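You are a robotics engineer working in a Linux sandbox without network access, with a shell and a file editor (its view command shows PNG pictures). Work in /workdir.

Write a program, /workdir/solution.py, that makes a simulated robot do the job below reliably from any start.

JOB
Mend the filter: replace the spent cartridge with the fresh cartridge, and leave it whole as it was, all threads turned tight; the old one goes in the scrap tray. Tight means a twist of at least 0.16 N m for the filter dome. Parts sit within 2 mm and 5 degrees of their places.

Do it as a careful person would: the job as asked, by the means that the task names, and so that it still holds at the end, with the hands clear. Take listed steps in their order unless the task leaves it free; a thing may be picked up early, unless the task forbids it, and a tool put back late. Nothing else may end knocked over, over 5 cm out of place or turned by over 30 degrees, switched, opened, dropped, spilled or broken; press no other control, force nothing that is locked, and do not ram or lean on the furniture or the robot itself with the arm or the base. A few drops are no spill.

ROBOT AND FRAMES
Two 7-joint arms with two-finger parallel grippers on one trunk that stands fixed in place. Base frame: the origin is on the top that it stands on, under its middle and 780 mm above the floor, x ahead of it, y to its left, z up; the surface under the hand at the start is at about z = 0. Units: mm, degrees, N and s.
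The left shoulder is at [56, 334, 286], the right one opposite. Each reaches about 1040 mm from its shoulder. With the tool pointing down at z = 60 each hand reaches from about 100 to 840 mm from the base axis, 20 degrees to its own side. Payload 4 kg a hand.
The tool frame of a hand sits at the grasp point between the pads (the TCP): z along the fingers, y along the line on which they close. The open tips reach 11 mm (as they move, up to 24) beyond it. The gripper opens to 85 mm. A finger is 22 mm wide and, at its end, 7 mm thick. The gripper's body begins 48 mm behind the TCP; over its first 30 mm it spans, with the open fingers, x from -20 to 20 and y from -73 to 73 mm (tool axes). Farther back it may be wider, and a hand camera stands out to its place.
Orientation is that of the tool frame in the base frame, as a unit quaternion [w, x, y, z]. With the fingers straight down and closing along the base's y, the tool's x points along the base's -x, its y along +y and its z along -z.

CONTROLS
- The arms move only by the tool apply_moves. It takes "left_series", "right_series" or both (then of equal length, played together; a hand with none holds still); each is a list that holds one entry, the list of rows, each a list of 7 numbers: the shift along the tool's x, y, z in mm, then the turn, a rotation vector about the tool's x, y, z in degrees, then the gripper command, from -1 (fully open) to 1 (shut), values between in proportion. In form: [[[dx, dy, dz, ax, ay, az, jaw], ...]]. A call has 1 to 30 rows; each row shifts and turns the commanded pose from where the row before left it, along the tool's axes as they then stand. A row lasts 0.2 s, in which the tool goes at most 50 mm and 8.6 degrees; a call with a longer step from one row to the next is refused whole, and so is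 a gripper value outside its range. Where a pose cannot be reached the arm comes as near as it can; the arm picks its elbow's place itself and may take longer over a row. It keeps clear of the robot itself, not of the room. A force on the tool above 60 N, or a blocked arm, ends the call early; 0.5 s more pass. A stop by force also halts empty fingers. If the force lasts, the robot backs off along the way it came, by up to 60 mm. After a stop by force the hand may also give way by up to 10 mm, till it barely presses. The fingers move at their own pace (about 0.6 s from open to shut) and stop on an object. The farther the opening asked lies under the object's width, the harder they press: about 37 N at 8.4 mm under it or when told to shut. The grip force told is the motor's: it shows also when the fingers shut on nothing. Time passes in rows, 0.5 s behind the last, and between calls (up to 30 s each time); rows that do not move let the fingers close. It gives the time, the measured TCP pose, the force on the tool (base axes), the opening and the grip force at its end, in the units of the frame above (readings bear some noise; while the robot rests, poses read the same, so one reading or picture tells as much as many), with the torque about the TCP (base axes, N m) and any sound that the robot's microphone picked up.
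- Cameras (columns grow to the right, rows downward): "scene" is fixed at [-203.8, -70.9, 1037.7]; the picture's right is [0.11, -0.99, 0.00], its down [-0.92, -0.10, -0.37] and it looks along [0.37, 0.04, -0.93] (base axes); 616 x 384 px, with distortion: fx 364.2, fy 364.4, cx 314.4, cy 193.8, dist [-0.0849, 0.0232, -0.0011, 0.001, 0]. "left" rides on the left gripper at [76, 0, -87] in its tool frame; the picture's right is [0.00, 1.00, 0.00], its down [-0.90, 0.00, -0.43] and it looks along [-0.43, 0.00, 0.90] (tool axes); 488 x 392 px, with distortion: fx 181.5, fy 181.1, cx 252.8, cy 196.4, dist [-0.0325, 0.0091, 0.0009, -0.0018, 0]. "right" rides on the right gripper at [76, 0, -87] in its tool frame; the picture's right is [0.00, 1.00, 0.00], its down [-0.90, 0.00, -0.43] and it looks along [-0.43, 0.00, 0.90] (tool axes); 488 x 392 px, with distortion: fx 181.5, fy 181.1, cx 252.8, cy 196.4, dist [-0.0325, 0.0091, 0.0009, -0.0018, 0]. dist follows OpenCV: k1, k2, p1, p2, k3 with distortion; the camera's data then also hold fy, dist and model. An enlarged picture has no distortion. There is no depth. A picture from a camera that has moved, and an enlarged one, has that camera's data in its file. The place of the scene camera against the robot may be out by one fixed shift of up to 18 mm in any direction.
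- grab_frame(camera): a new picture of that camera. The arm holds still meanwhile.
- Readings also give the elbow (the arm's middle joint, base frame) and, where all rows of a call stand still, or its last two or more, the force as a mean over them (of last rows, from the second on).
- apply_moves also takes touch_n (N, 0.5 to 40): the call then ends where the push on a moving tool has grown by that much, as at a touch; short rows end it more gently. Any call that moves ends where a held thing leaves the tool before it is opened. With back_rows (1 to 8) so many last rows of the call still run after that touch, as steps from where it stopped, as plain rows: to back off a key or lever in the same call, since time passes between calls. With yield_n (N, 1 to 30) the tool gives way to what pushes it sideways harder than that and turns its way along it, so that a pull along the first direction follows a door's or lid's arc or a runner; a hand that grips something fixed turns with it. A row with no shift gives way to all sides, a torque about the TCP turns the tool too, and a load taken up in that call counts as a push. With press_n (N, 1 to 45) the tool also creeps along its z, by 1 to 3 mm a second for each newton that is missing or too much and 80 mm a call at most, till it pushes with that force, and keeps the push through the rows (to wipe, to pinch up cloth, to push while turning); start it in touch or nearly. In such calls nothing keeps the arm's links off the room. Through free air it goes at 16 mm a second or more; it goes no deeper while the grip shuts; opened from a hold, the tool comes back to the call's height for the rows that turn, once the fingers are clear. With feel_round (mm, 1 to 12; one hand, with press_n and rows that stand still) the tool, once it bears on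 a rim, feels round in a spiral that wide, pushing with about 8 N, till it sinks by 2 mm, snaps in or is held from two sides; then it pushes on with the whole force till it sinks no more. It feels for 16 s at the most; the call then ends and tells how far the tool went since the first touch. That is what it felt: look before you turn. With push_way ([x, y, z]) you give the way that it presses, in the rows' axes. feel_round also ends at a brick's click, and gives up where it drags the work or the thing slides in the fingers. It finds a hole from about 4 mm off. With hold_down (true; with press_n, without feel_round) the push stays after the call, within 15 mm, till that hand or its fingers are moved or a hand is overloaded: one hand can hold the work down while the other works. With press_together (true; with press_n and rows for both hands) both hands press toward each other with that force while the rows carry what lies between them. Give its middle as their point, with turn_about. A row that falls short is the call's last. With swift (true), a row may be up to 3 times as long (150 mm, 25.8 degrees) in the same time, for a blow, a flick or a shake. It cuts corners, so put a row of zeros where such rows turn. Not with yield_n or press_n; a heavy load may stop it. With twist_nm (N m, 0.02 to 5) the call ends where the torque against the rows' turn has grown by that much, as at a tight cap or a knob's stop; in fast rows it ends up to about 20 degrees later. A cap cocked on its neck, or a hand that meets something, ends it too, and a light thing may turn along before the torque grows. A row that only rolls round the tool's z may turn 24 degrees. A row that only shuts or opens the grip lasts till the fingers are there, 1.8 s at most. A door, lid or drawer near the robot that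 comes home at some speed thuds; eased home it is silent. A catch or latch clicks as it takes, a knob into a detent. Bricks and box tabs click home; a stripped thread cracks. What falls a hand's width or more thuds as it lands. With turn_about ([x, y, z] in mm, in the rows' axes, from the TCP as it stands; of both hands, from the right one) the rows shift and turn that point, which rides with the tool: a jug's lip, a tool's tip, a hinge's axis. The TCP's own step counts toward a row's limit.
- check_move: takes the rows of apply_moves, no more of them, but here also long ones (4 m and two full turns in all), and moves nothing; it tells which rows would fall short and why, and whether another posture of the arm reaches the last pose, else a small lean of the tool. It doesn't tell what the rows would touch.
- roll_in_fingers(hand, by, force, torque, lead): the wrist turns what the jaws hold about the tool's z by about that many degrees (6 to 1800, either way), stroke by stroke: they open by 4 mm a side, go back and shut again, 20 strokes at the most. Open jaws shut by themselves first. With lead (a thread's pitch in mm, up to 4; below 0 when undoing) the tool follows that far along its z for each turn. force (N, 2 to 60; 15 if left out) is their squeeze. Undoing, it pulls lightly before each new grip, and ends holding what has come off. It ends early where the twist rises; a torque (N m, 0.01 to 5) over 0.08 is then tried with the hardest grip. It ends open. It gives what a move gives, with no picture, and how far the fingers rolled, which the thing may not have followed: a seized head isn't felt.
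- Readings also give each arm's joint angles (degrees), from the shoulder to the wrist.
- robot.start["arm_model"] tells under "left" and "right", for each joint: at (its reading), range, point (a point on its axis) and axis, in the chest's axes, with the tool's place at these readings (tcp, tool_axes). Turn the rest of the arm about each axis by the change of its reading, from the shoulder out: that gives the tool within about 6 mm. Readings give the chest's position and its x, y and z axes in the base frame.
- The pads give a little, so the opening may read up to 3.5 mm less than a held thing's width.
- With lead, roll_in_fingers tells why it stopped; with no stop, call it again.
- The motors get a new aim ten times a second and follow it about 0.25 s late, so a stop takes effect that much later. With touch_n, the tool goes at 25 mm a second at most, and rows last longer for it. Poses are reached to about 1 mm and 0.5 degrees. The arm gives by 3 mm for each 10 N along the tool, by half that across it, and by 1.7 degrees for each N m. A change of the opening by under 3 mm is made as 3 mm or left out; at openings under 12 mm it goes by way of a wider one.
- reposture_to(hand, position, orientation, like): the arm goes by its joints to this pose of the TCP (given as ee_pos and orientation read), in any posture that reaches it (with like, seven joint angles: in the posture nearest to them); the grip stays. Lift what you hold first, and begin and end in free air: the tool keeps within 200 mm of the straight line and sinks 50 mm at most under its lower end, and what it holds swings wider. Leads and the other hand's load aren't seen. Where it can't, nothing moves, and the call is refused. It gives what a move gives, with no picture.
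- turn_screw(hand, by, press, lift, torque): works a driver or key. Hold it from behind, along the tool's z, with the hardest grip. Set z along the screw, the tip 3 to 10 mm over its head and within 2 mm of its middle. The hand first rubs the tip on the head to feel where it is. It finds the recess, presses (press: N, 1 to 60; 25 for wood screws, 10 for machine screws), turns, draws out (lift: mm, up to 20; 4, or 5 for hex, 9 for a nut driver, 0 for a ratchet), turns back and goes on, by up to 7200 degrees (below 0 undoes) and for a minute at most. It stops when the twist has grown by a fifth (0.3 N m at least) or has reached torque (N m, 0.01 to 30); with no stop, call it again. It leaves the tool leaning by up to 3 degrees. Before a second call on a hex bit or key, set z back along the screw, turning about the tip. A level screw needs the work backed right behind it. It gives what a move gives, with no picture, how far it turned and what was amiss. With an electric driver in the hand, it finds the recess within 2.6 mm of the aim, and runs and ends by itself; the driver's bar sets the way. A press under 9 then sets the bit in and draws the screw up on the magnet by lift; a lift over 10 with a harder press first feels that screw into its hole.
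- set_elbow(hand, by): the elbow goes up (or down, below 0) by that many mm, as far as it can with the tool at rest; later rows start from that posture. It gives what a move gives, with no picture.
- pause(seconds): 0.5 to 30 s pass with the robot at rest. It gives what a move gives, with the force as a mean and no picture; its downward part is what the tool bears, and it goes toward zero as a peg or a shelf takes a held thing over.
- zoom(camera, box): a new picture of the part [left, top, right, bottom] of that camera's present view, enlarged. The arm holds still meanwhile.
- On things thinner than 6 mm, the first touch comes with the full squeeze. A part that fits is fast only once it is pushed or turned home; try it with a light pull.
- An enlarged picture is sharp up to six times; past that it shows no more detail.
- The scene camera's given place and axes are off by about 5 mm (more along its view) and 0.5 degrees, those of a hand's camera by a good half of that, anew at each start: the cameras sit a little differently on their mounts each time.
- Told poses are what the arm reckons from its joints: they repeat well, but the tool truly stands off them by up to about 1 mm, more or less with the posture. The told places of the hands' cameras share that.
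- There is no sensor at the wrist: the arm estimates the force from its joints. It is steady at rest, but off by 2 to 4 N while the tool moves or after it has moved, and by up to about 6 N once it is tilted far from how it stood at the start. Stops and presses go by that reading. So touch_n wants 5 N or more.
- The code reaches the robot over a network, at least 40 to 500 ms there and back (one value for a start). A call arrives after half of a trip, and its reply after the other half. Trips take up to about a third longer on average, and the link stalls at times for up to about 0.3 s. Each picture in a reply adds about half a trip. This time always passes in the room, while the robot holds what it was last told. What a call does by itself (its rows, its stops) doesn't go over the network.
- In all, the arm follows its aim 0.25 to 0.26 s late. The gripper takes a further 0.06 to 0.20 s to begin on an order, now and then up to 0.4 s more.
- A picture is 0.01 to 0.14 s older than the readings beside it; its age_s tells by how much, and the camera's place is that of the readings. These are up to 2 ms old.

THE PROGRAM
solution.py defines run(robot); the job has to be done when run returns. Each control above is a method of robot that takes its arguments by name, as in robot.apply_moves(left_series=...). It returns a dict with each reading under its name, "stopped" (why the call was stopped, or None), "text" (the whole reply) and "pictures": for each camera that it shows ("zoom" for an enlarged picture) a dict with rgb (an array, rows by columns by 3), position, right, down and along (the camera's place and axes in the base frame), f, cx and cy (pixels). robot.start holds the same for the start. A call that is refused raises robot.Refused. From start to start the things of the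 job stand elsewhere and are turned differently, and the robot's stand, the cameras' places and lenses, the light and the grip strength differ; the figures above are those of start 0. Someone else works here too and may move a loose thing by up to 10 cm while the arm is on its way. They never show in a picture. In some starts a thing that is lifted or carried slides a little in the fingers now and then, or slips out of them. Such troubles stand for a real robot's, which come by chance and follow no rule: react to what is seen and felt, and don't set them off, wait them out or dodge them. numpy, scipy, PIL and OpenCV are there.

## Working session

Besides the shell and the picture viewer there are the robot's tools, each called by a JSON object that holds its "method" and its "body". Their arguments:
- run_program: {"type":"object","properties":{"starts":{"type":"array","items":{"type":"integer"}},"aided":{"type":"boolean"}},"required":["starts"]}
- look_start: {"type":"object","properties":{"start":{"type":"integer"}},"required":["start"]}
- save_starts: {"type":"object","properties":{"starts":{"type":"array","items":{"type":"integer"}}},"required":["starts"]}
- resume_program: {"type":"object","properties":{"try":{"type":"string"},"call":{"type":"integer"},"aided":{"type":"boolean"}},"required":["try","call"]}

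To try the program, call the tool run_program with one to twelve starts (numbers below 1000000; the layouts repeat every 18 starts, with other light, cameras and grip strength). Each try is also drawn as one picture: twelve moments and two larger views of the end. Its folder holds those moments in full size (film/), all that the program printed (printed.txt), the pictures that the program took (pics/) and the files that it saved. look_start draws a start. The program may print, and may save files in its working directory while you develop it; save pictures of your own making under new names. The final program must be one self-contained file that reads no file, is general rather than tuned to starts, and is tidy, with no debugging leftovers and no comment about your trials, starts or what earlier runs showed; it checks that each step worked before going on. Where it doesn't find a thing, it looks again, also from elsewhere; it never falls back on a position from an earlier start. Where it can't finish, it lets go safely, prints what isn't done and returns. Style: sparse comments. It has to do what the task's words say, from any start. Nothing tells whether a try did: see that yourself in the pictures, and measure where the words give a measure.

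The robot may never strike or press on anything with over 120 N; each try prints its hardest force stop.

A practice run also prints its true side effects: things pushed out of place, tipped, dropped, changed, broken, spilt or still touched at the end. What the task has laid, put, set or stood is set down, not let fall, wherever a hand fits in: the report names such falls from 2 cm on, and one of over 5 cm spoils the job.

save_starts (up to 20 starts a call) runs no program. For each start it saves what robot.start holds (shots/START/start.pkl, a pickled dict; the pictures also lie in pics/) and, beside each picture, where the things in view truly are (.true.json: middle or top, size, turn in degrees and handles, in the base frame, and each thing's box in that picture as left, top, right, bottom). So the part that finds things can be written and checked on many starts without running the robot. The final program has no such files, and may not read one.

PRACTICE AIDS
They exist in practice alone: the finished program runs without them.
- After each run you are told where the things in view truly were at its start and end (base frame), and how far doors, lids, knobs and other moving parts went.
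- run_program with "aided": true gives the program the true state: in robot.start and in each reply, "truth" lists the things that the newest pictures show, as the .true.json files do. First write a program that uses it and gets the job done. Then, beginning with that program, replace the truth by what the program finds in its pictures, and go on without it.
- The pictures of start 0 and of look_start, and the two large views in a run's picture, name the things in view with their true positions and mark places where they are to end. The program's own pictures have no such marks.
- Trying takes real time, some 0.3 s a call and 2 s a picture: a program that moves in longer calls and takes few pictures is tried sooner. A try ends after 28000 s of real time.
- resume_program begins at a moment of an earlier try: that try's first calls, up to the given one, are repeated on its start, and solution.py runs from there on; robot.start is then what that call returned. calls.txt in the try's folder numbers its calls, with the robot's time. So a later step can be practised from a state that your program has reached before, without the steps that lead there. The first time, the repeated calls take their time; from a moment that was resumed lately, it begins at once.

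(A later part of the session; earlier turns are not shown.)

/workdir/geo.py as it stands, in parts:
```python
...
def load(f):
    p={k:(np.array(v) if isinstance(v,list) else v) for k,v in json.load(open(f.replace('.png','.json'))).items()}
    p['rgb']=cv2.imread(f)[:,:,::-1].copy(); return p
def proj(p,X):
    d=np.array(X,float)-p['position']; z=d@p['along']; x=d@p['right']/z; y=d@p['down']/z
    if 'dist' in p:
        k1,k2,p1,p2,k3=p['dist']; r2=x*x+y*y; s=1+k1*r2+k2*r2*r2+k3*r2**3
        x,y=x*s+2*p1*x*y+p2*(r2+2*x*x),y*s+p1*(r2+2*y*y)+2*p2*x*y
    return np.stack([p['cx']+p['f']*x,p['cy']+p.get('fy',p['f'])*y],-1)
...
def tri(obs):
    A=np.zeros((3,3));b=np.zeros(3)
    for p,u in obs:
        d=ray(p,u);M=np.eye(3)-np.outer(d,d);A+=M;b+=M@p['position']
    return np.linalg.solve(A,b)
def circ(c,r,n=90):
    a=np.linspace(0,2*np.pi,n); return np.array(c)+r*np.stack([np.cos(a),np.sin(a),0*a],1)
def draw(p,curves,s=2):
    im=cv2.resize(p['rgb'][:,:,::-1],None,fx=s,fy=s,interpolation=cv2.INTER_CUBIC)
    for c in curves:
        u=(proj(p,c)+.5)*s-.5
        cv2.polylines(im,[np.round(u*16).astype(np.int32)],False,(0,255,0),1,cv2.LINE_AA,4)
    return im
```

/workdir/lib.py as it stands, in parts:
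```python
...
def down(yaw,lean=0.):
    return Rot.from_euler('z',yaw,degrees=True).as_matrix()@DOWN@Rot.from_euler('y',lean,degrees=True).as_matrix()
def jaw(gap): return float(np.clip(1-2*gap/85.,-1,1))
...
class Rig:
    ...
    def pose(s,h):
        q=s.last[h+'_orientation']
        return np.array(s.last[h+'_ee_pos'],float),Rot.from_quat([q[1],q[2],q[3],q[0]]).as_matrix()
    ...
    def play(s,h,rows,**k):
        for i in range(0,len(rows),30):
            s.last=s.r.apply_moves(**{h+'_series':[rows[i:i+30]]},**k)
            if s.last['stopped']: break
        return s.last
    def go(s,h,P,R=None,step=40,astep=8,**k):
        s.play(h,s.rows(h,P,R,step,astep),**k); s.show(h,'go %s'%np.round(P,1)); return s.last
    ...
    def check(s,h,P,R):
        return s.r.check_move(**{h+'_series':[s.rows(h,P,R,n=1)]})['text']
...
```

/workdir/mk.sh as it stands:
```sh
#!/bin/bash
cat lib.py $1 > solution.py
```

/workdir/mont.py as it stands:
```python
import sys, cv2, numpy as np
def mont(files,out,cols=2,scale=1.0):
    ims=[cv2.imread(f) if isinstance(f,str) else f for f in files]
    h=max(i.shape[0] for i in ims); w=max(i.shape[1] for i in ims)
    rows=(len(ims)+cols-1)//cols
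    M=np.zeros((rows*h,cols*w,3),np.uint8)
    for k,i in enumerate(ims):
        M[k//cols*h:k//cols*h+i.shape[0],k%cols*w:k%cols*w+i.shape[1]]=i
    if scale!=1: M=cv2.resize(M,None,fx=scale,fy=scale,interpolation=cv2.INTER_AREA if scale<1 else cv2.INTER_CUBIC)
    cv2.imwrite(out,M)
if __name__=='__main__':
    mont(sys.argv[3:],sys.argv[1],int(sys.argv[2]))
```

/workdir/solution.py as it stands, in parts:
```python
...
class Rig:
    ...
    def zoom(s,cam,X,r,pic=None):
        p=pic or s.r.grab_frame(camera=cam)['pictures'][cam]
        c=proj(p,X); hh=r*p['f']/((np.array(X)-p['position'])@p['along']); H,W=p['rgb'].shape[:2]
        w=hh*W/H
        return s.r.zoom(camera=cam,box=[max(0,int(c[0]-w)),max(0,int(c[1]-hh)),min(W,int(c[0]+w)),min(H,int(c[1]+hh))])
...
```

{"method": "resume_program", "body": {"try": "010_start14", "call": 121, "aided": true}}

```text
start 14: the program ran to its end; ended at 402 s after 57 calls; force stops 0; side effects: filter dome is still touched; picture: runs/011_start14/film.png
truly, at the start (base frame, mm): fresh cartridge middle [197.0, -129.0, 31.0], turned -110.0 degrees; filter dome middle [117.0, -5.0, 79.0], turned -90.0 degrees; filter scrap top [87.0, 200.0, 4.0], turned -90.0 degrees; measuring jug middle [560.0, 220.0, 73.0], turned 78.0 degrees; filter leaflet middle [357.0, -245.0, 115.0], turned -90.0 degrees; rinsing bowl middle [320.0, 220.0, 40.0], turned -90.0 degrees; cleaner plug middle [648.0, -350.0, 150.0], turned -90.0 degrees; funnel middle [555.0, 10.0, 63.0], turned -65.0 degrees; kitchen scale middle [335.0, 15.0, 9.0], turned -86.0 degrees; kitchen scale tare button middle [253.0, -46.0, 19.0], slid to -0.0 (shut 0.0, open 2.0); cleaner lid middle [498.0, -500.0, 124.0], turned to -0.0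 degrees (shut 0.0, open 95.0); cleaner cord middle [616.0, -377.0, 36.0]
truly, at the end (base frame, mm): filter dome middle [117.0, -5.0, 83.0], turned -62.0 degrees; spent cartridge middle [87.0, 200.0, 35.0], turned -89.0 degrees; filter scrap top [87.0, 200.0, 4.0], turned -90.0 degrees; filter base middle [117.0, 6.0, 19.0], turned -90.0 degrees; kitchen scale tare button middle [253.0, -46.0, 19.0], slid to -0.0 (shut 0.0, open 2.0); cartridge stand middle [97.0, -175.0, 9.0], turned -90.0 degrees; scrap tray middle [87.0, 200.0, 14.0], turned -90.0 degrees; kitchen scale middle [335.0, 15.0, 9.0], turned -86.0 degrees; measuring jug middle [560.0, 220.0, 73.0], turned 78.0 degrees; rinsing bowl middle [320.0, 220.0, 40.0], turned -90.0 degrees; filter leaflet middle [357.0, -245.0, 115.0], turned -90.0 degrees; funnel middle [555.0, 10.0, 63.0], turned -65.0 degrees; tarry glass downstem middle [238.0, -404.0, 8.0], turned -97.0 degrees
truly, parts that move: kitchen scale tare button slides from 0 (shut) to 2 (open) mm: -0 at the start, -0 to -0 on the way, -0 at the end; cleaner lid turns from 0 (shut) to 95 (open) degrees: -0 at the start, -0 to -0 on the way, -0 at the end
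, -2.8, 8.1] -0.03  
turn [117.   -4.1  94.4] 169.6 [1.0, -1.0, 6.7] 0.0  
turn [117.   -4.4  93.6] 109.6 [-0.1, -2.7, 9.0] 0.02  
    [('filter dome', 83.0, -35.0, 0), ('filter base', 19.0, -90.0, 0)]
324.0 r grip 60: p[117.0, -4.5, 93.6] yaw 109.6 z[-0.1 -0.1] F[0.3, -0.6, -1.4] T[0.13, -0.15, -0.01] gap 60.0 g 0.1 j[79, 23, 0, 125, 0, 31, -150]  
329.5 r grip 0: p[116.4, -3.9, 95.6] yaw -70.4 z[0.  0.3] F[0.4, -2.9, 11.6] T[0.07, 0.14, -0.05] gap 50.0 g 27.1 j[35, 41, -65, 123, 52, 49, -24]  
press [116.4  -3.9  95.6] -70.4 [0.2, -1.8, 6.3] -0.03  
turn [116.8  -3.8  95.1] -130.1 [0.0, 0.4, 7.6] 0.01  
turn [116.8  -3.8  94.4] 169.7 [-0.8, -3.1, 7.6] 0.03  
turn [117.   -4.3  93.8] 110.0 [0.5, -2.1, 7.3] -0.13  
    [('filter dome', 83.0, -36.0, 0), ('filter base', 19.0, -90.0, 0)]
344.3 r grip 60: p[117.0, -4.2, 93.8] yaw 110.0 z[-0.1 -0.1] F[0.0, -0.1, -0.4] T[0.14, -0.04, -0.14] gap 60.0 g 0.0 j[70, 24, -11, 124, 8, 31, -159]  
349.8 r grip 0: p[117.0, -4.0, 95.7] yaw -70.2 z[0.1 0.3] F[0.6, -2.6, 13.0] T[-0.03, 0.19, 0.14] gap 50.0 g 26.7 j[31, 53, -79, 123, 62, 62, -35]  
press [117.   -4.   95.7] -70.2 [0.6, -1.5, 7.5] 0.15  
turn [116.7  -3.9  95.1] -130.2 [-0.5, -0.5, 6.9] -0.1  
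turn [116.4  -3.6  94.4] 169.8 [-1.1, 0.9, 5.6] -0.05  
turn [116.8  -3.7  94. ] 110.1 [-0.6, -0.1, 6.6] -0.05  
    [('filter dome', 83.0, -39.0, 0), ('filter base', 19.0, -90.0, 0)]
365.8 r grip 60: p[116.9, -3.7, 94.0] yaw 110.1 z[-0.2 -0. ] F[0.0, -0.5, 0.5] T[0.06, 0.04, -0.08] gap 60.4 g 0.2 j[57, 26, -28, 124, 22, 33, -173]  
371.2 r grip 0: p[117.0, -4.2, 95.7] yaw -70.0 z[0.2 0.3] F[0.1, -3.0, 9.9] T[0.01, -0.17, -0.07] gap 49.6 g 27.1 j[31, 56, -82, 123, 64, 66, -37]  
press [117.   -4.2  95.7] -70.0 [0.1, -2.4, 7.2] -0.05  
turn [116.6  -4.1  95. ] -130.1 [0.5, -0.4, 6.9] 0.06  
turn [116.4  -3.9  94.5] 170.0 [-1.5, -0.5, 8.1] -0.06  
turn [116.8  -3.4  93.8] 109.6 [1.1, 0.4, 7.1] -0.01  
    [('filter dome', 83.0, -46.0, 0), ('filter base', 19.0, -90.0, 0)]
fin [116.8  -3.3  93.8] 107.8 [1.0, -1.1, 15.1] 0.03  
fin [116.8  -3.4  93.7] 105.8 [0.3, -1.1, 14.5] 0.08  
fin [116.9  -3.4  93.7] 103.6 [-0.3, -1.0, 14.8] 0.08  
fin [116.9  -3.4  93.7] 101.6 [-1.5, 0.9, 14.9] 0.0  
fin [116.9  -3.4  93.7] 99.7 [0.2, -1.8, 14.6] -0.06  
fin [116.9  -3.4  93.6] 97.9 [0.1, 0.1, 14.8] -0.04  
fin [117.   -3.4  93.6] 95.8 [-0.2, 0.0, 15.0] -0.06  
fin [117.   -3.4  93.6] 93.9 [0.1, -2.0, 16.4] -0.02  
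    [('filter dome', 83.0, -62.0, 0), ('filter base', 19.0, -90.0, 0)]
```

```bash
cd /workdir; D=$(ls -d runs/* | tail -1); echo $D; cat $D/printed.txt | cut -c1-200 | grep -v grip | head -16; tail -1 $D/calls.txt
```

```text
runs/011_start14
press [116.8  -4.6  98.2] -70.4 [-0.1, -0.7, 9.8] 0.02  
turn [116.5  -4.6  97.6] -129.9 [0.4, -1.2, 7.4] -0.05  
turn [116.3  -4.4  97. ] 169.8 [-0.2, -2.0, 6.8] 0.0  
turn [116.9  -4.1  96.6] 110.0 [-0.4, -2.5, 8.6] 0.05  
    [('filter dome', 83.0, 0.0, 0), ('filter base', 19.0, -90.0, 0)]
press [116.5  -4.   95.6] -69.8 [-1.5, 0.1, 7.6] -0.04  
turn [116.6  -4.   95. ] -129.6 [0.0, -1.3, 7.5] 0.13  
turn [116.9  -4.3  94.5] 170.2 [-0.2, -1.6, 5.5] -0.03  
turn [116.8  -4.5  93.9] 110.4 [0.3, -1.3, 7.0] 0.02  
    [('filter dome', 83.0, -29.0, 0), ('filter base', 19.0, -90.0, 0)]
press [116.8  -3.9  95.6] -70.6 [0.1, -0.6, 7.1] 0.04  
turn [116.9  -4.   94.9] -130.5 [-0.3, -2.8, 8.1] -0.03  
turn [117.   -4.1  94.4] 169.6 [1.0, -1.0, 6.7] 0.0  
turn [117.   -4.4  93.6] 109.6 [-0.1, -2.7, 9.0] 0.02  
    [('filter dome', 83.0, -35.0, 0), ('filter base', 19.0, -90.0, 0)]
press [116.4  -3.9  95.6] -70.4 [0.2, -1.8, 6.3] -0.03  
178 401.5 s grab_frame
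```

```bash
cd /workdir; cat > e7.py <<'E'
N=['base','dome']
def tr(r,names):
    print('   ',[(t['name'],t['centre'][2],t['yaw'],t['tilt']) for t in r['truth'] if any(n in t['name'] for n in names)])
def brief(g,h,tag):
    L=g.last;p,R=g.pose(h); print(tag,p,round(np.degrees(np.arctan2(-R[1,0],-R[0,0])),1),L[h+'_contact_force'],L[h+'_wrist_torque'][2],(L['stopped'] or '')[:20],L.get('sound',''))
def run(robot):
    g=Rig(robot); h='right'
    for k in range(6):
        z=g.pose(h)[0][2]
        g.jaw[h]=jaw(60); g.play(h,[[0,0,0,0,0,0,g.jaw[h]]])
        p,R=g.pose(h); yaw=np.degrees(np.arctan2(-R[1,0],-R[0,0])); yaw-=360*(yaw>-50)
        n=10; g.play(h,[[0,0,(p[2]-z-(4 if k==0 else 0))/n,0,0,(yaw+70)/n,g.jaw[h]]]*n)
        g.jaw[h]=1; g.play(h,[[0,0,0,0,0,0,1]])
        g.play(h,[[0,0,0,0,0,0,1]]*3,press_n=8); brief(g,h,'press')
        for j in range(3):
            g.play(h,[[0,0,0,0,0,4,1]]*15+[[0,0,0,0,0,0,1]]*2,press_n=8,twist_nm=0.3); brief(g,h,'turn')
            if g.last['stopped']: break
        tr(robot.grab_frame(camera=h),N)
        if g.last['stopped']: break
    for k in range(8):
        g.play(h,[[0,0,0,0,0,1,1]]*2+[[0,0,0,0,0,0,1]]*3,press_n=15); brief(g,h,'fin')
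        if abs(g.last['right_wrist_torque'][2])>0.6: break
    tr(robot.grab_frame(camera=h),N)
    g.jaw[h]=jaw(70); g.play(h,[[0,0,0,0,0,0,g.jaw[h]]])
    g.play(h,[[0,0,-40,0,0,0,g.jaw[h]]]*2)
    for rows in ([[20,0,0,0,0,0]]*2,[[-20,0,0,0,0,0]]*2,[[0,1,0,0,0,0]],[[0,-1,0,0,0,0]]):
        g.play(h,[r+[g.jaw[h]] for r in rows]); out=[g.pose(h)[0]]
        g.last=robot.pause(seconds=0.5); out.append(g.pose(h)[0])
        g.last=robot.pause(seconds=2); out.append(g.pose(h)[0])
        g.play(h,[[0,0,0,0,0,0,g.jaw[h]]]*2); out.append(g.pose(h)[0])
        print(*out)
E
./mk.sh e7.py
```

```text
(no output)
```

{"method": "resume_program", "body": {"try": "009_start14", "call": 109, "aided": true}}

```text
start 14: the program ran to its end; ended at 390 s after 61 calls; force stops 0; side effects: none; picture: runs/012_start14/film.png
truly, at the start (base frame, mm): fresh cartridge middle [197.0, -129.0, 31.0], turned -110.0 degrees; filter dome middle [117.0, -5.0, 79.0], turned -90.0 degrees; filter scrap top [87.0, 200.0, 4.0], turned -90.0 degrees; measuring jug middle [560.0, 220.0, 73.0], turned 78.0 degrees; filter leaflet middle [357.0, -245.0, 115.0], turned -90.0 degrees; rinsing bowl middle [320.0, 220.0, 40.0], turned -90.0 degrees; cleaner plug middle [648.0, -350.0, 150.0], turned -90.0 degrees; funnel middle [555.0, 10.0, 63.0], turned -65.0 degrees; kitchen scale middle [335.0, 15.0, 9.0], turned -86.0 degrees; kitchen scale tare button middle [253.0, -46.0, 19.0], slid to -0.0 (shut 0.0, open 2.0); cleaner lid middle [498.0, -500.0, 124.0], turned to -0.0 degrees (shut 0.0, open 95.0); cleaner cord middle [616.0, -377.0, 36.0]
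truly, at the end (base frame, mm): filter dome middle [117.0, -4.0, 79.0], turned -155.0 degrees; spent cartridge middle [87.0, 200.0, 35.0], turned -89.0 degrees; filter scrap top [87.0, 200.0, 4.0], turned -90.0 degrees; filter base middle [118.0, 7.0, 19.0], turned -96.0 degrees; kitchen scale tare button middle [253.0, -46.0, 19.0], slid to -0.0 (shut 0.0, open 2.0); cartridge stand middle [97.0, -175.0, 9.0], turned -90.0 degrees; scrap tray middle [87.0, 200.0, 14.0], turned -90.0 degrees; kitchen scale middle [335.0, 15.0, 9.0], turned -86.0 degrees; measuring jug middle [560.0, 220.0, 73.0], turned 78.0 degrees; rinsing bowl middle [320.0, 220.0, 40.0], turned -90.0 degrees; filter leaflet middle [357.0, -245.0, 115.0], turned -90.0 degrees; funnel middle [555.0, 10.0, 63.0], turned -65.0 degrees; tarry glass downstem middle [238.0, -404.0, 8.0], turned -97.0 degrees
truly, parts that move: kitchen scale tare button slides from 0 (shut) to 2 (open) mm: -0 at the start, -0 to -0 on the way, -0 at the end; cleaner lid turns from 0 (shut) to 95 (open) degrees: -0 at the start, -0 to -0 on the way, -0 at the end
press [116.9  -4.9 108.8] -69.9 [-3.7, -2.0, 9.0] -0.09  
turn [116.3  -4.9 108.2] -129.9 [-3.8, -2.3, 9.4] 0.17  
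turn [116.5  -4.1 107.8] 170.2 [-4.8, -3.6, 9.6] 0.17  
turn [117.   -3.8 107.3] 110.2 [-1.9, 0.3, 10.7] 0.18  
    [('filter dome', 84.0, 32.0, 0), ('filter base', 19.0, -90.0, 0)]
press [116.7  -4.6 103.7] -70.2 [-1.8, -1.0, 7.1] 0.0  
turn [116.7  -4.3 103.3] -129.9 [-5.1, -1.5, 7.8] 0.04  
turn [116.6  -4.2 102.5] 170.0 [-4.0, -1.1, 7.1] 0.05  
turn [116.8  -4.  101.9] 110.0 [-2.6, -0.8, 9.3] 0.03  
    [('filter dome', 82.0, -147.0, 0), ('filter base', 19.0, -90.0, 0)]
press [117.1  -4.6  97.7] -70.2 [-0.9, -4.0, 7.9] -0.11  
turn [116.3  -4.7  97.3] -130.2 [-2.2, -0.9, 8.2] -0.03  
turn [116.5  -4.   96.5] 169.8 [-4.0, -2.3, 8.5] 0.08  
turn [116.8  -3.7  96. ] 109.9 [-2.2, -2.5, 9.7] -0.02  
    [('filter dome', 81.0, 34.0, 0), ('filter base', 19.0, -90.0, 0)]
press [117.2  -4.9  92.4] -70.0 [-2.0, -4.1, 8.0] -0.04  
turn [116.   -4.8  91.7] -129.9 [-2.6, -1.2, 8.5] 0.06  
turn [115.9  -3.8  91.1] 170.2 [-3.5, 0.5, 8.7] 0.08  
turn [117.   -3.2  90.5] 110.6 [-2.3, 0.1, 6.2] 0.23  
    [('filter dome', 79.0, -145.0, 0), ('filter base', 19.0, -90.0, 0)]
press [117.5  -4.2  91. ] -70.5 [-0.6, -0.6, 8.8] 0.01  
turn [117.1  -4.1  90.5] -130.3 [0.0, -0.1, 6.9] 0.25  
turn [117.4  -4.3  90.3] -146.0 [0.6, -0.4, 0.4] 0.06 stopped in row 5 (ri 
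    [('filter dome', 79.0, -151.0, 0), ('filter base', 19.0, -92.0, 0)]
fin [117.1  -4.2  90.3] -146.9 [1.6, -4.0, 14.5] 0.59  
fin [116.1  -3.8  90.2] -148.7 [-0.4, -4.8, 16.3] 0.54  
fin [116.   -3.3  90.2] -150.7 [1.1, -2.4, 13.1] 0.63  
    [('filter dome', 79.0, -155.0, 0), ('filter base', 19.0, -96.0, 0)]
[152.6  14.3 165.1] [152.1  14.1 165.2] [152.1  14.1 165.1] [152.1  14.1 165.1]
[116.9  -4.3 164.4] [117.1  -4.1 164.3] [117.1  -4.1 164.3] [117.1  -4.1 164.3]
[116.9  -5.4 164.4] [117.   -5.4 164.3] [117.   -5.4 164.3] [117.   -5.4 164.3]
[117.   -4.1 164.2] [117.   -4.1 164.3] [117.   -4.1 164.3] [117.   -4.1 164.3]
```

```bash
cd /workdir; python3 - <<'E'
from geo import *
from mont import mont
out=[]
for s in (1,8,12,10,15,2):
    p=load(f'shots/{s}/pics/000_scene.png')
    cur=[circ([0,0,z],r) for z,r in[(110,20),(300,20),(500,20),(600,20),(700,20),(800,20)]]+[circ([60,y,z],47) for y in(-330,330) for z in (0,157,286)]
    cur=[c for c in cur if ((c-p['position'])@p['along']).min()>150 and np.abs(proj(p,c)-[308,192]).max()<500]
    out.append(draw(p,cur,1))
mont(out,'pics/m1.png',3)
E
```

```text
(no output)
```

View /workdir/pics/m1.png

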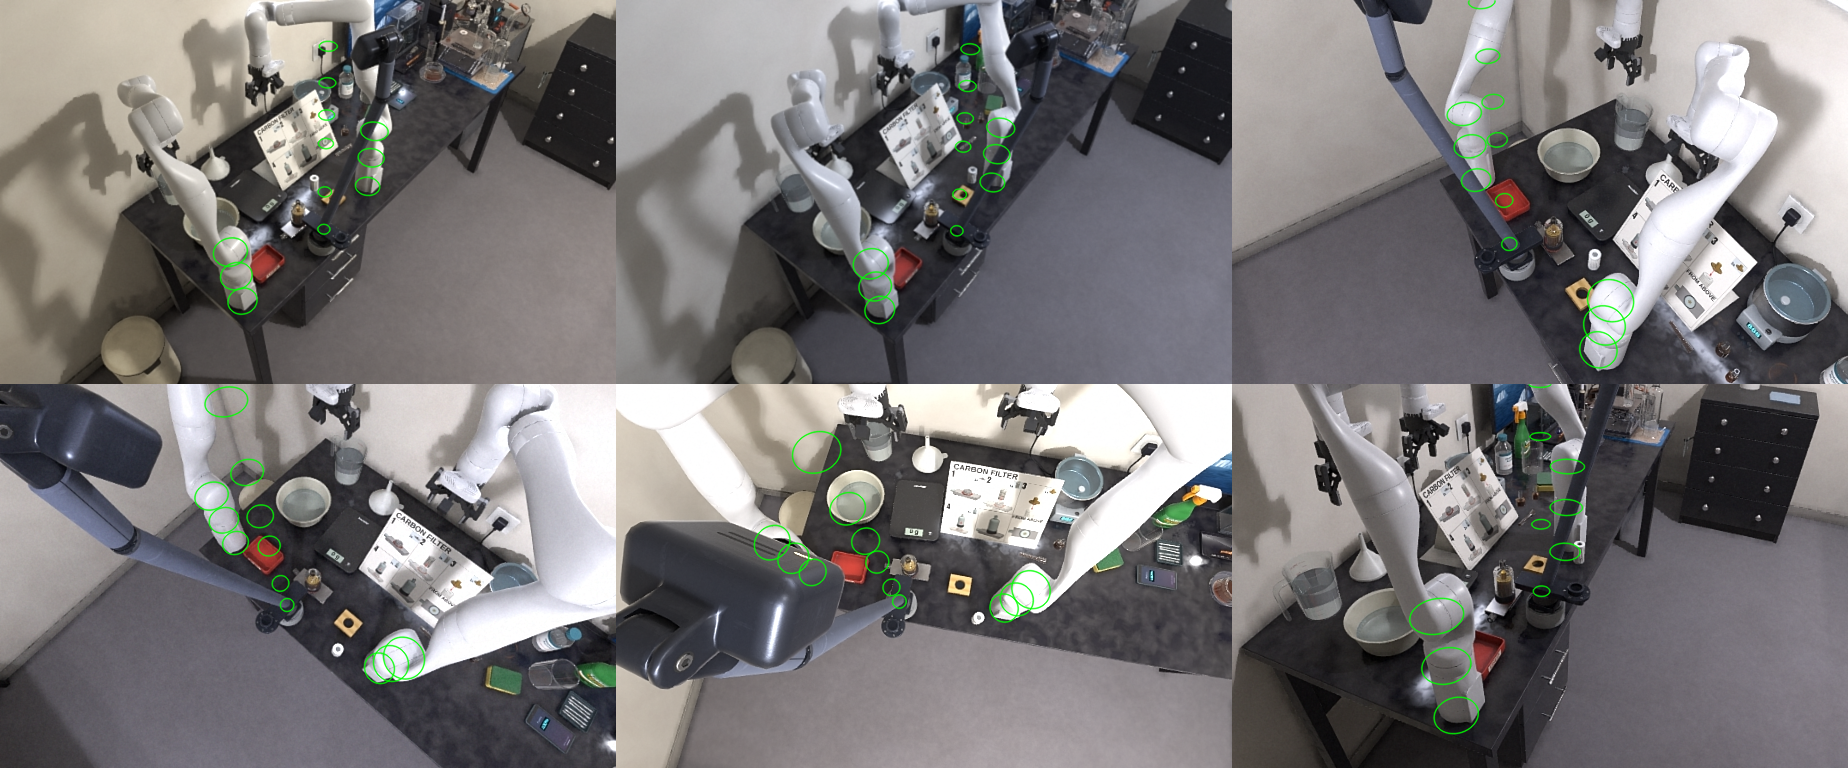

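```bash
cd /workdir; python3 - <<'E'
from geo import *
def und(p,u):
    K=np.array([[p['f'],0,p['cx']],[0,p['fy'],p['cy']],[0,0,1]]); v=cv2.undistortPoints(np.array([[u]],float),K,p['dist'],P=K)[0,0]; return (p,v)
P={s:load(f'shots/{s}/pics/000_scene.png') for s in (1,8,12,10)}
print('kink',tri([und(P[1],(383,98)),und(P[8],(422,97)),und(P[12],(162,72)),und(P[10],(126,161))]))
print('head',tri([und(P[1],(375,46)),und(P[8],(414,44)),und(P[10],(100,55))]))
print('foot',tri([und(P[1],(331,229)),und(P[12],(276,247)),und(P[10],(283,221))]))
E
cat > kin.py <<'E'
import numpy as np, pickle
from scipy.spatial.transform import Rotation as Rot
from scipy.optimize import least_squares
st=pickle.load(open('/workdir/shots/0/start.pkl','rb'))
def fk(h,q,st=st):
    m=st['arm_model'][h]; R=np.eye(3); t=np.array(st['chest position'],float); pts=[];axs=[]
    for a,p,d in zip(m['axis'],m['point'],np.radians(np.array(q)-m['at'])):
        a=np.array(a)/np.linalg.norm(a); p=np.array(p); pts.append(R@p+t); axs.append(R@a)
        Q=Rot.from_rotvec(a*d).as_matrix(); t=t+R@(p-Q@p); R=R@Q
    return R@m['tcp']+t, R@np.array(m['tool_axes']).T, np.array(pts), np.array(axs)
if __name__=='__main__':
    print(fk('right',[65,24,-18,124,13,33,-133])[:3])
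    print(fk('right',[30, 54, -82, 123, 62, 65, 116])[:2])
E
python3 kin.py
cat > e8.py <<'E'
def run(robot):
    g=Rig(robot); h='left'
    g.go('right',[400,-400,380],down(-90))
    g.go(h,[330,150,330],down(-90))
    g.go(h,[200,0,260],down(-179))
    print(g.last['left_elbow'])
    for P in ([0,0,150],[-50,0,300],[0,-254,58],[30,-85,58],[120,-260,58],[60,-290,58],[5,-205,58]):
        for yaw in (-180,-260,-90): print(P,yaw,g.check(h,P,down(yaw)).replace('\n',' ')[:250])
    g.go(h,[100,-150,200],down(-220))
    print(g.last['left_elbow'])
    g.go(h,[0,-220,160],down(-250))
    print(g.last['left_elbow'])
    robot.grab_frame(camera='scene'); robot.grab_frame(camera=h)
E
./mk.sh e8.py
```

```text
kink [-161.60590522   -6.92537756  740.15515597]
head [-118.9252505   -17.1399062   848.59313014]
foot [-14.17836029  -6.74502573 118.76061198]
(array([122.33962991,   0.36117992, 100.80180502]), array([[ 0.75924903, -0.65079915, -0.00129123],
       [-0.65073348, -0.75919764,  0.01285001],
       [-0.00934307, -0.00891629, -0.99991678]]), array([[  60.1       , -330.        ,  157.4       ],
       [  64.96938835, -332.24032521,  285.7       ],
       [ 106.92948479, -257.38340479,  477.96471796],
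       [ 136.84824287, -178.87593325,  670.90682023],
       [ 125.6117335 ,  -62.3420943 ,  498.38941463],
       [ 122.86835726,   -3.59102879,  410.27627039],
       [ 122.51192471,   -1.45521212,  242.89012627]]))
(array([120.11477035,  -1.99332616, 103.40616871]), array([[-0.16916696, -0.98557749, -0.00443364],
       [-0.98555269,  0.16912134,  0.00918225],
       [-0.00829999,  0.00592274, -0.99994819]]))
```

{"method": "run_program", "body": {"starts": [2]}}

```text
start 2: the program ran to its end; ended at 16 s after 28 calls; force stops 0; side effects: none; picture: runs/013_start2/film.png
truly, at the start (base frame, mm): fresh cartridge middle [0.0, -254.0, 31.0], turned -170.0 degrees; filter dome middle [117.0, -5.0, 79.0], turned -90.0 degrees; filter scrap top [87.0, 200.0, 4.0], turned -90.0 degrees; cleaner plug middle [648.0, -350.0, 150.0], turned -90.0 degrees; filter leaflet middle [357.0, -245.0, 115.0], turned -90.0 degrees; cleaner cord middle [616.0, -377.0, 36.0]; cleaner lid middle [498.0, -500.0, 124.0], turned to -0.0 degrees (shut 0.0, open 95.0); measuring jug middle [560.0, 220.0, 73.0], turned 78.0 degrees; funnel middle [555.0, 10.0, 63.0], turned -65.0 degrees; ultrasonic cleaner middle [490.0, -500.0, 61.0], turned -90.0 degrees; rinsing bowl middle [320.0, 220.0, 40.0], turned -90.0 degrees; kitchen scale middle [335.0, 15.0, 9.0], turned -86.0 degrees; cleaner power button middle [402.0, -525.0, 59.0], slid to -0.0 (shut 0.0, open 2.0); kitchen scale tare button middle [253.0, -46.0, 19.0], slid to -0.0 (shut 0.0, open 2.0); tarry glass downstem middle [238.0, -404.0, 8.0], turned -97.0 degrees; wide tarry glass bowl middle [300.0, -490.0, 27.0], turned -90.0 degrees
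truly, at the end (base frame, mm): fresh cartridge middle [0.0, -254.0, 31.0], turned -170.0 degrees; filter dome middle [117.0, -5.0, 79.0], turned -90.0 degrees; filter scrap top [87.0, 200.0, 4.0], turned -90.0 degrees; cleaner lid middle [498.0, -500.0, 124.0], turned to -0.0 degrees (shut 0.0, open 95.0); rinsing bowl middle [320.0, 220.0, 40.0], turned -90.0 degrees; kitchen scale middle [335.0, 15.0, 9.0], turned -86.0 degrees; kitchen scale tare button middle [253.0, -46.0, 19.0], slid to -0.0 (shut 0.0, open 2.0); cleaner plug middle [648.0, -350.0, 150.0], turned -90.0 degrees; filter base middle [117.0, 6.0, 19.0], turned -90.0 degrees; cleaner power button middle [402.0, -525.0, 59.0], slid to -0.0 (shut 0.0, open 2.0); filter leaflet middle [357.0, -245.0, 115.0], turned -90.0 degrees; scrap tray middle [87.0, 200.0, 14.0], turned -90.0 degrees; ultrasonic cleaner middle [490.0, -500.0, 61.0], turned -90.0 degrees; wide tarry glass bowl middle [300.0, -490.0, 27.0], turned -90.0 degrees; measuring jug middle [560.0, 220.0, 73.0], turned 78.0 degrees; bottle cap middle [470.0, -700.0, 143.0], turned -90.0 degrees
truly, parts that move: cleaner lid turns from 0 (shut) to 95 (open) degrees: -0 at the start, -0 to -0 on the way, -0 at the end; cleaner power button slides from 0 (shut) to 2 (open) mm: -0 at the start, -0 to -0 on the way, -0 at the end; kitchen scale tare button slides from 0 (shut) to 2 (open) mm: -0 at the start, -0 to -0 on the way, -0 at the end
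se from here; it does with the tool turned by [15.0, 0.0, 0.0] degrees about the base axes
[30, -85, 58] -260 left hand would fall short: row 1 (row 1: joint 6, 7 at its end (1 is at the shoulder); short by 395.0 mm and 140.0 degrees; another posture of the arm reaches the last pose)
[30, -85, 58] -90 every row is in reach
[120, -260, 58] -180 left hand would fall short: row 1 (row 1: joint 6, 7 at its end (1 is at the shoulder); short by 388.0 mm and 52.0 degrees; no clear posture reaches the last pose from here)
[120, -260, 58] -260 left hand would fall short: row 1 (row 1: joint 6, 7 at its end (1 is at the shoulder); short by 466.0 mm and 141.0 degrees; no clear posture reaches the last pose from here; it does with the tool turned by [-12.0, 9.0, 0.0] degrees about the base ax
[120, -260, 58] -90 left hand would fall short: row 1 (row 1: the arm would meet the robot's body; short by 15.0 mm and 1.0 degrees; no clear posture reaches the last pose from here; it does with the tool turned by [0.0, 15.0, 0.0] degrees about the base axes)
[60, -290, 58] -180 left hand would fall short: row 1 (row 1: joint 6, 7 at its end (1 is at the shoulder); short by 376.0 mm and 46.0 degrees; no clear posture reaches the last pose from here)
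[60, -290, 58] -260 left hand would fall short: row 1 (row 1: joint 6, 7 at its end (1 is at the shoulder); short by 507.0 mm and 140.0 degrees; no clear posture reaches the last pose from here)
[60, -290, 58] -90 left hand would fall short: row 1 (row 1: the arm would meet the other arm; short by 87.0 mm and 4.0 degrees; no clear posture reaches the last pose from here)
[5, -205, 58] -180 left hand would fall short: row 1 (row 1: joint 6, 7 at its end (1 is at the shoulder); short by 254.0 mm and 33.0 degrees; another posture of the arm reaches the last pose)
[5, -205, 58] -260 left hand would fall short: row 1 (row 1: joint 6, 7 at its end (1 is at the shoulder); short by 476.0 mm and 140.0 degrees; no clear posture reaches the last pose from here; it does with the tool turned by [3.0, -15.0, 0.0] degrees about the base ax
[5, -205, 58] -90 every row is in reach
14.0 l go [ 100 -150  200]: p[281.4, 96.7, 303.5] yaw -119.9 z[ 0.  -0.3] F[-2.4, -1.8, -1.2] T[0.44, -0.37, -0.11] gap 85.1 g 0.0 j[3, 65, -129, 103, 53, 117, 175]  
[442.0, 322.9, 463.0]
14.9 l go [   0 -220  160]: p[274.5, 90.6, 300.3] yaw -122.2 z[ 0.  -0.3] F[-0.1, -0.7, -0.6] T[0.2, 0.04, -0.09] gap 85.1 g 0.1 j[4, 66, -128, 103, 53, 117, 175]  
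[442.2, 313.0, 461.1]
```

```bash
cd /workdir; D=$(ls -d runs/* | tail -1); echo $D; head -8 $D/printed.txt | cut -c1-300; python3 mont.py pics/m1.png 2 $(ls $D/pics/*.png | grep -v 000_)
```

```text
runs/013_start2
3.1 r go [ 400 -400  380]: p[399.5, -400.2, 380.2] yaw -90.2 z[ 0.2 -0.1] F[1.4, -0.3, 1.0] T[0.04, 0.26, -0.21] gap 85.1 g 0.0 j[-45, 6, -38, 87, 4, 87, 97]  
6.4 l go [330 150 330]: p[329.9, 149.9, 329.6] yaw -90.3 z[ 0.2 -0.1] F[-2.1, 0.0, -1.7] T[0.06, -0.3, 0.02] gap 85.1 g 0.0 j[-19, 51, -117, 98, 45, 104, 175]  
8.0 l go [200   0 260]: p[288.1, 102.8, 307.4] yaw -117.5 z[-0.2 -0.4] F[-1.6, -1.4, -0.7] T[0.25, -0.21, -0.03] gap 85.1 g 0.1 j[1, 65, -128, 102, 53, 117, 175]  
[440.1, 336.1, 467.0]
[0, 0, 150] -180 left hand would fall short: row 1 (row 1: the arm would meet the robot's body; short by 40.0 mm and 7.0 degrees; no clear posture reaches the last pose from here; it does with the tool turned by [-21.0, 21.0, 0.0] degrees about the base axes)
[0, 0, 150] -260 left hand would fall short: row 1 (row 1: joint 6, 7 at its end (1 is at the shoulder); short by 335.0 mm and 140.0 degrees; no clear posture reaches the last pose from here)
[0, 0, 150] -90 left hand would fall short: row 1 (row 1: the arm would meet the robot's body; short by 68.0 mm and 5.0 degrees; no clear posture reaches the last pose from here)
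[-50, 0, 300] -180 left hand would fall short: row 1 (row 1: the arm would meet the robot's body; short by 52.0 mm and 9.0 degrees; no clear posture reaches the last pose from here; it does with the tool turned by [0.0, 30.0, 0.0] degrees about the base axes)
```

View /workdir/pics/m1.png

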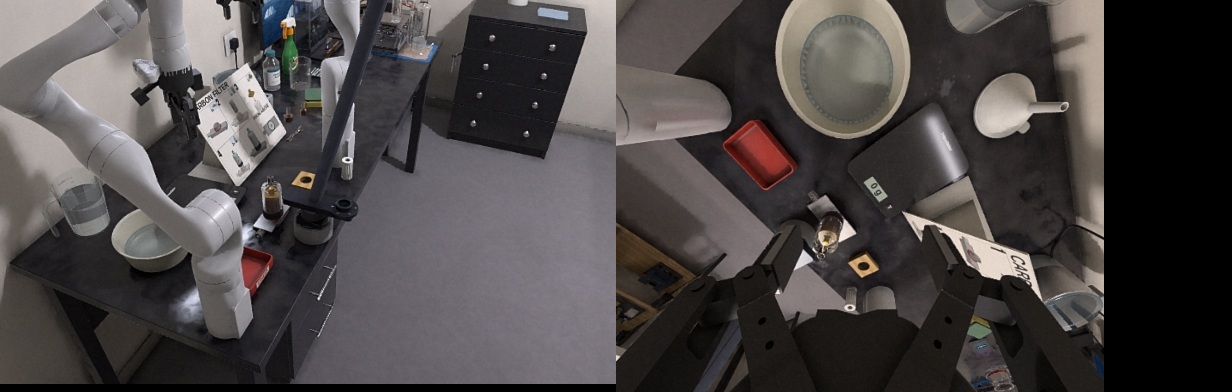

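```bash
cd /workdir; mkdir -p src; cat > src/motion.py <<'E'
import cv2
import numpy as np
from scipy.optimize import least_squares
from scipy.spatial.transform import Rotation

UP = np.array([0., 0., 1.])
DOWN = np.diag([-1., 1., -1.])


class Trouble(Exception):
    pass


class Slipped(Trouble):
    pass


def turn(vector):
    return Rotation.from_rotvec(vector, degrees=True).as_matrix()


def axes(pose):
    """Tool axes of a pose [x, y, z, lean about x, lean about y, yaw]."""
    return turn([pose[3], pose[4], 0]) @ turn([0, 0, pose[5]]) @ DOWN


def attitude(R, near):
    pivot = np.cross(-UP, R[:, 2])
    size = np.linalg.norm(pivot)
    lean = pivot * np.degrees(np.arctan2(size, -R[2, 2])) / max(size, 1e-9)
    flat = turn(-lean) @ R
    yaw = np.degrees(np.arctan2(-flat[1, 0], -flat[0, 0]))
    return np.array([lean[0], lean[1], near + (yaw - near + 180) % 360 - 180])


def pose_at(xy, z, yaw, lean=(0, 0)):
    return np.array([xy[0], xy[1], z, lean[0], lean[1], yaw], float)


def shifted(pose, dx=0., dy=0., dz=0., dyaw=0.):
    return pose + np.array([dx, dy, dz, 0, 0, dyaw])


class Arm:
    def __init__(self, robot, side):
        self.robot, self.side = robot, side
        self.sign = 1 if side == 'left' else -1
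        self.shoulder = np.array(robot.start['arm_model'][side]['point'][0][:2])
        self.reply = robot.start
        self.opening = 85.
        self.aim = self.pose

    def __getitem__(self, name):
        return np.array(self.reply[f'{self.side}_{name}'], float)

    def bearing(self, xy):
        d = np.asarray(xy[:2]) - self.shoulder
        return np.degrees(np.arctan2(d[1], d[0]))

    def wrapped(self, yaw, xy):
        """The same yaw, on the branch that the wrist reaches at xy."""
        middle = self.bearing(xy) + 170 * self.sign
        return middle + (yaw - middle + 180) % 360 - 180

    @property
    def pose(self):
        w, x, y, z = self['orientation']
        near = self.bearing(self['ee_pos']) + self.sign * (170 - self['joint angles'][6])
        return np.r_[self['ee_pos'], attitude(Rotation.from_quat([x, y, z, w]).as_matrix(), near)]

    @property
    def gap(self):
        return float(self['finger_gap'])

    def rows(self, poses):
        rows, before = [], self.aim
        for pose in poses:
            R = axes(before)
            rows.append([float(v) for v in (*R.T @ (pose[:3] - before[:3]),
                                            *Rotation.from_matrix(R.T @ axes(pose)).as_rotvec(degrees=True),
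                                            1 - self.opening / 42.5)])
            before = pose
        return rows

    def reaches(self, *poses):
        path, before = [], self.aim
        for pose in poses:
            n = int(abs(pose[5] - before[5]) // 120) + 1
            path += [before + (pose - before) * (k + 1) / n for k in range(n)]
            before = pose
        text = self.robot.check_move(**{self.side + '_series': [self.rows(path)]})['text']
        return 'fall short' not in text

    def play(self, poses, **options):
        for k in range(0, len(poses), 30):
            part, before = poses[k:k + 30], self.aim
            self.reply = self.robot.apply_moves(**{self.side + '_series': [self.rows(part)]}, **options)
            stopped = self.reply['stopped']
            self.aim = part[-1].copy()
            if stopped and 'lies on the row' in stopped:
                way = self.aim[:3] - before[:3]
                self.aim = before + (self.aim - before) * ((self.pose[:3] - before[:3]) @ way) / max(way @ way, 1e-9)
            elif stopped:
                self.aim = self.pose
            if stopped:
                return stopped
        return None

    def line(self, goal, step=35., swing=8., rest=0):
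        d = goal - self.aim
        n = max(np.linalg.norm(d[:3]) / step, (np.hypot(d[3], d[4]) + abs(d[5])) / swing)
        weights = np.ones(1) if n <= 1 else np.r_[.5, np.ones(int(np.ceil(n)) - 1), .5]
        return [self.aim + d * s for s in np.cumsum(weights) / weights.sum()] + [goal] * rest

    def go(self, goal, step=35., swing=8., rest=0):
        """A move through free air."""
        stopped = self.play(self.line(goal, step, swing, rest))
        if stopped:
            raise (Slipped if self.opening == 0 and self['grip_force'] >= 0 and self.gap < 6 else Trouble)(stopped)
        miss = self.pose - self.aim
        if np.linalg.norm(miss[:3]) > 8 or np.abs(miss[3:]).max() > 4:
            self.aim = self.pose
            raise Trouble(f'the {self.side} arm fell short of its goal')
        self.aim = self.aim + .3 * miss

    def pause(self):
        self.reply = self.robot.pause(seconds=.5)

    def settle(self, goal, step=20.):
        """A move that is trimmed until the reading agrees with the goal."""
        self.go(goal, step)
        for _ in range(3):
            self.pause()
            miss = goal - self.pose
            if np.linalg.norm(miss[:2]) < .35 and abs(miss[2]) < .8:
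                break
            miss[3:] *= .5
            self.play([self.aim + .85 * miss])

    def grip(self, opening):
        self.opening = opening
        self.play([self.aim])
        return self.gap
E
cat > src/aided.py <<'E'

import pickle
LOG=[]
def log(a,tag):
    print(f"{a.reply['time_s']:.0f} {a.side[0]} {tag}: p{np.round(a.pose,1).tolist()} F{a['contact_force'].tolist()} Tz{a['wrist_torque'][2]} gap {a.gap} g {a['grip_force']} j{a['joint angles'].astype(int).tolist()} {(a.reply['stopped'] or '')[:150]} {a.reply.get('sound','')}")
T={}
def keep(a,tag,r,cam):
    for t in r.get('truth',[]): T[t['name']]=t
    p=dict(r['pictures'][cam]); p['rgb']=cv2.imencode('.png',p['rgb'])[1]
    LOG.append(dict(tag=tag,side=a.side,pic=p,pose=a.pose,gap=a.gap,truth={t['name']:t for t in r.get('truth',[])}))
def shot(a,tag):
    a.pause(); keep(a,tag,a.robot.grab_frame(camera=a.side),a.side)
def zoom(a,tag,X,r):
    a.pause()
    p=a.robot.start['pictures'][a.side]; P=a.pose; R=axes(P)
    d=R.T@(np.array(X,float)-P[:3])-[76,0,-87]
    z=d@[-.43,0,.903]; u=p['cx']+p['f']*d[1]/z; v=p['cy']+p['f']*(d@[-.903,0,-.43])/z
    h=max(r*p['f']/z,33); w=h*488/392
    keep(a,tag,a.robot.zoom(camera=a.side,box=[int(max(0,u-w)),int(max(0,v-h)),int(min(488,u+w)),int(min(392,v+h))]),'zoom')
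def C(n): return np.array(T[n]['centre'],float)
def held(a,n,tag,dz,r):
    zoom(a,tag,a.pose[:3]+[0,0,dz],r)
    print('   ',tag,n,np.round(C(n)-a.pose[:3],1),T[n]['tilt'])
def touch(a,z,n=6):
    s=a.play(a.line(pose_at(a.aim,z,a.aim[5],a.aim[3:5]),3),touch_n=n); log(a,'touch'); return s
def up(a,z,step=25): a.go(pose_at(a.aim,z,a.aim[5],a.aim[3:5]),step)
def park(a):
    up(a,max(a.aim[2],330)); 
    xy=[250,420*a.sign]
    a.go(pose_at([200,100*a.sign],380,a.wrapped(180,[200,100*a.sign]))) if a.aim[1]*a.sign<0 else None
    a.go(pose_at([330,380*a.sign],380,a.wrapped(180,[330,380*a.sign])))
def run(robot):
    try: job(robot)
    except Trouble as e:
        print('TROUBLE',repr(e))
        for a in ARMS: log(a,'end'); shot(a,'end')
        print([(n,T[n]['centre'],T[n]['tilt']) for n in ('fresh cartridge','spent cartridge','brass screen','filter dome') if n in T])
    pickle.dump(LOG,open('log.pkl','wb'))
def job(robot):
    global ARMS
    r,l=ARMS=Arm(robot,'right'),Arm(robot,'left')
    for t in robot.start['truth']: T[t['name']]=t
    for a in (l,r): up(a,380)
    l.go(pose_at([330,380],380,l.wrapped(180,[330,380]))); log(l,'park')
    r.go(pose_at([130,0],380,-180)); up(r,300); shot(r,'survey'); log(r,'survey')
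    A=C('filter dome')[:2]
    for yaw,z in ((-180,230),(-255,185),(-165,185),(-75,185)):
        r.go(pose_at(A,z,yaw)); zoom(r,'base',[*A,18],75)
    r.grip(66); r.go(pose_at(A,185,-250)); r.settle(pose_at(A,103,-250)); log(r,'at dome')
    z=103
    for k in range(5):
        r.grip(0); push=4 if k==0 else 1
        r.play([pose_at(A,z-push,-250)]*2); log(r,'pressed')
        s=r.play(r.line(pose_at(A,z-push+1.5,-70),swing=4 if k==0 else 8)); z+=1.5; log(r,'undone')
        r.play([pose_at(A,z,-70)])
        if k<4: r.grip(60); r.go(pose_at(A,z,-250))
    up(r,z+10,4); log(r,'lifted'); zoom(r,'off',[*A,18],75)
    up(r,205,12); held(r,'filter dome','dome held',-60,50)
    F=C('fresh cartridge')[:2]
    spots=[np.array(s,float) for s in ((190,70),(195,-20),(190,-95))]
    spots=[s for s in spots if np.linalg.norm(s-F)>70]
    if F[1]>0: spots=spots[::-1]
    Dp,Sp=spots[0],spots[1]
    r.go(pose_at(Dp,205,-180),20); held(r,'filter dome','dome held',-60,50); up(r,100); touch(r,75); r.grip(70); up(r,185)
    zoom(r,'dome parked',[*Dp,60],70)
    r.go(pose_at(A,185,-180)); r.grip(30); up(r,150); zoom(r,'screen',[*A,86],35)
    r.settle(pose_at(C('brass screen'),113,-180)); r.grip(0); up(r,135,8); held(r,'brass screen','screen held',-24,32)
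    r.go(pose_at(Sp,135,-180),20); up(r,50); held(r,'brass screen','screen held',-24,32); touch(r,28,5); r.grip(30); up(r,80)
    zoom(r,'screen parked',[*Sp,9],35); up(r,150)
    r.go(pose_at(A,150,-180)); r.grip(52); zoom(r,'spent',[*A,84],35)
    r.settle(pose_at(C('spent cartridge'),80,-180)); r.grip(0); up(r,130,8); held(r,'spent cartridge','spent held',-25,42)
    r.go(pose_at([87,200],130,-180),20); up(r,75); held(r,'spent cartridge','spent held',-25,42); touch(r,52); r.grip(52); up(r,180)
    shot(r,'tray')
    a=r if F[1]>0 or np.linalg.norm(F-r.shoulder)>245 and F[0]>100 else l
    r.go(pose_at(A,200,-180)); zoom(r,'empty',[*A,18],75)
    if a is l:
        park(r); l.go(pose_at([150,0],380,170)); log(l,'in')
        for yaw,z in ((170,230),(80,185),(10,185),(230,185)):
            l.go(pose_at(A,z,yaw)); zoom(l,'base',[*A,18],75)
    up(a,230); shot(a,'search'); a.grip(55)
    for k in range(2):
        F=C('fresh cartridge')[:2]
        away=F-r.shoulder; lean=np.zeros(2)
        yaw=180
        if np.linalg.norm(away)<150:
            away/=np.linalg.norm(away); lean=15*np.array([-away[1],away[0]]); yaw=np.degrees(np.arctan2(-away[1],-away[0]))
        elif F[0]<100: yaw=90
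        G=pose_at(F,56,a.wrapped(yaw,F),lean)
        H=G.copy(); H[:3]-=axes(G)[:,2]*60
        W=H.copy(); W[:3]-=axes(G)[:,2]*100
        print('reach',G,a.reaches(W,H,G))
        a.go(W); a.go(H); log(a,'hover'); zoom(a,'fresh',[*F,62],45); shot(a,'hover')
        if np.linalg.norm(C('fresh cartridge')[:2]-F)<3: break
        print('MOVED',F,C('fresh cartridge')); a.go(W)
    a.settle(G); zoom(a,'fresh in jaws',[*F,50],42); print('   now',C('fresh cartridge')); a.grip(0); log(a,'gripped'); a.go(H,12); held(a,'fresh cartridge','fresh held',-25,42)
    a.go(W,20)
    I=pose_at(A,W[2],a.wrapped(180,A),(0,0)); I[3:]=attitude(turn([0,0,I[5]-G[5]])@axes(G),I[5])
    a.go(I,20); up(a,115); held(a,'fresh cartridge','fresh held',-25,42)
    off=C('fresh cartridge')-a.pose[:3]
    a.settle(shifted(I,0,0,-off[2]+31+43-I[2])); touch(a,70); a.grip(52); a.go(a.aim-np.r_[axes(a.aim)[:,2]*80,0,0,0])
    if a is l: park(l); r.go(pose_at([150,0],380,-180))
    r.go(pose_at(A,150,-180)); zoom(r,'fresh seated',[*A,84],35); r.grip(30)
    S=C('brass screen'); r.go(pose_at(S,150,-180)); up(r,80); zoom(r,'screen parked',[*S[:2],9],35); print('   screen',S,C('brass screen'))
    r.settle(pose_at(C('brass screen'),36,-180)); r.grip(0); up(r,135,15)
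    r.go(pose_at(C('fresh cartridge'),135,-180),20); held(r,'brass screen','screen held',-24,32)
    r.settle(pose_at(C('fresh cartridge'),124,-180)); touch(r,106,5); r.grip(30); up(r,150); zoom(r,'screen',[*A,86],35)
    up(r,185); r.grip(70); D=C('filter dome'); r.go(pose_at(D,185,-180)); zoom(r,'dome parked',[*D[:2],60],70); print('   dome',D,C('filter dome'))
    r.settle(pose_at(C('filter dome'),83,-180)); r.grip(0); up(r,205,15)
    r.go(pose_at(A,205,-180),20); held(r,'filter dome','dome held',-60,50); r.go(pose_at(A,205,-70)); r.settle(pose_at(A,130,-70),10); touch(r,100)
    z=r.pose[2]
    for k in range(7):
        r.grip(0); r.play([pose_at(A,z-3.5,-70)]*2); log(r,'pressed')
        s=r.play(r.line(pose_at(A,z-5,-250),swing=4),twist_nm=.3); log(r,'turned'); z=r.pose[2]
        if s: break
        r.play([pose_at(A,z,-250)]); r.grip(60); r.go(pose_at(A,z,-70))
    for k in range(5):
        r.play([pose_at(A,z-4.5,r.aim[5])]); r.play([shifted(r.aim,dyaw=-2)]*4); log(r,'tight')
        if r['wrist_torque'][2]>.35: break
    r.play([pose_at(A,z,r.aim[5]+1)]); r.grip(70); up(r,200); zoom(r,'done',[*A,18],75)
E
cat src/motion.py src/aided.py > solution.py
```

```text
(no output)
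```

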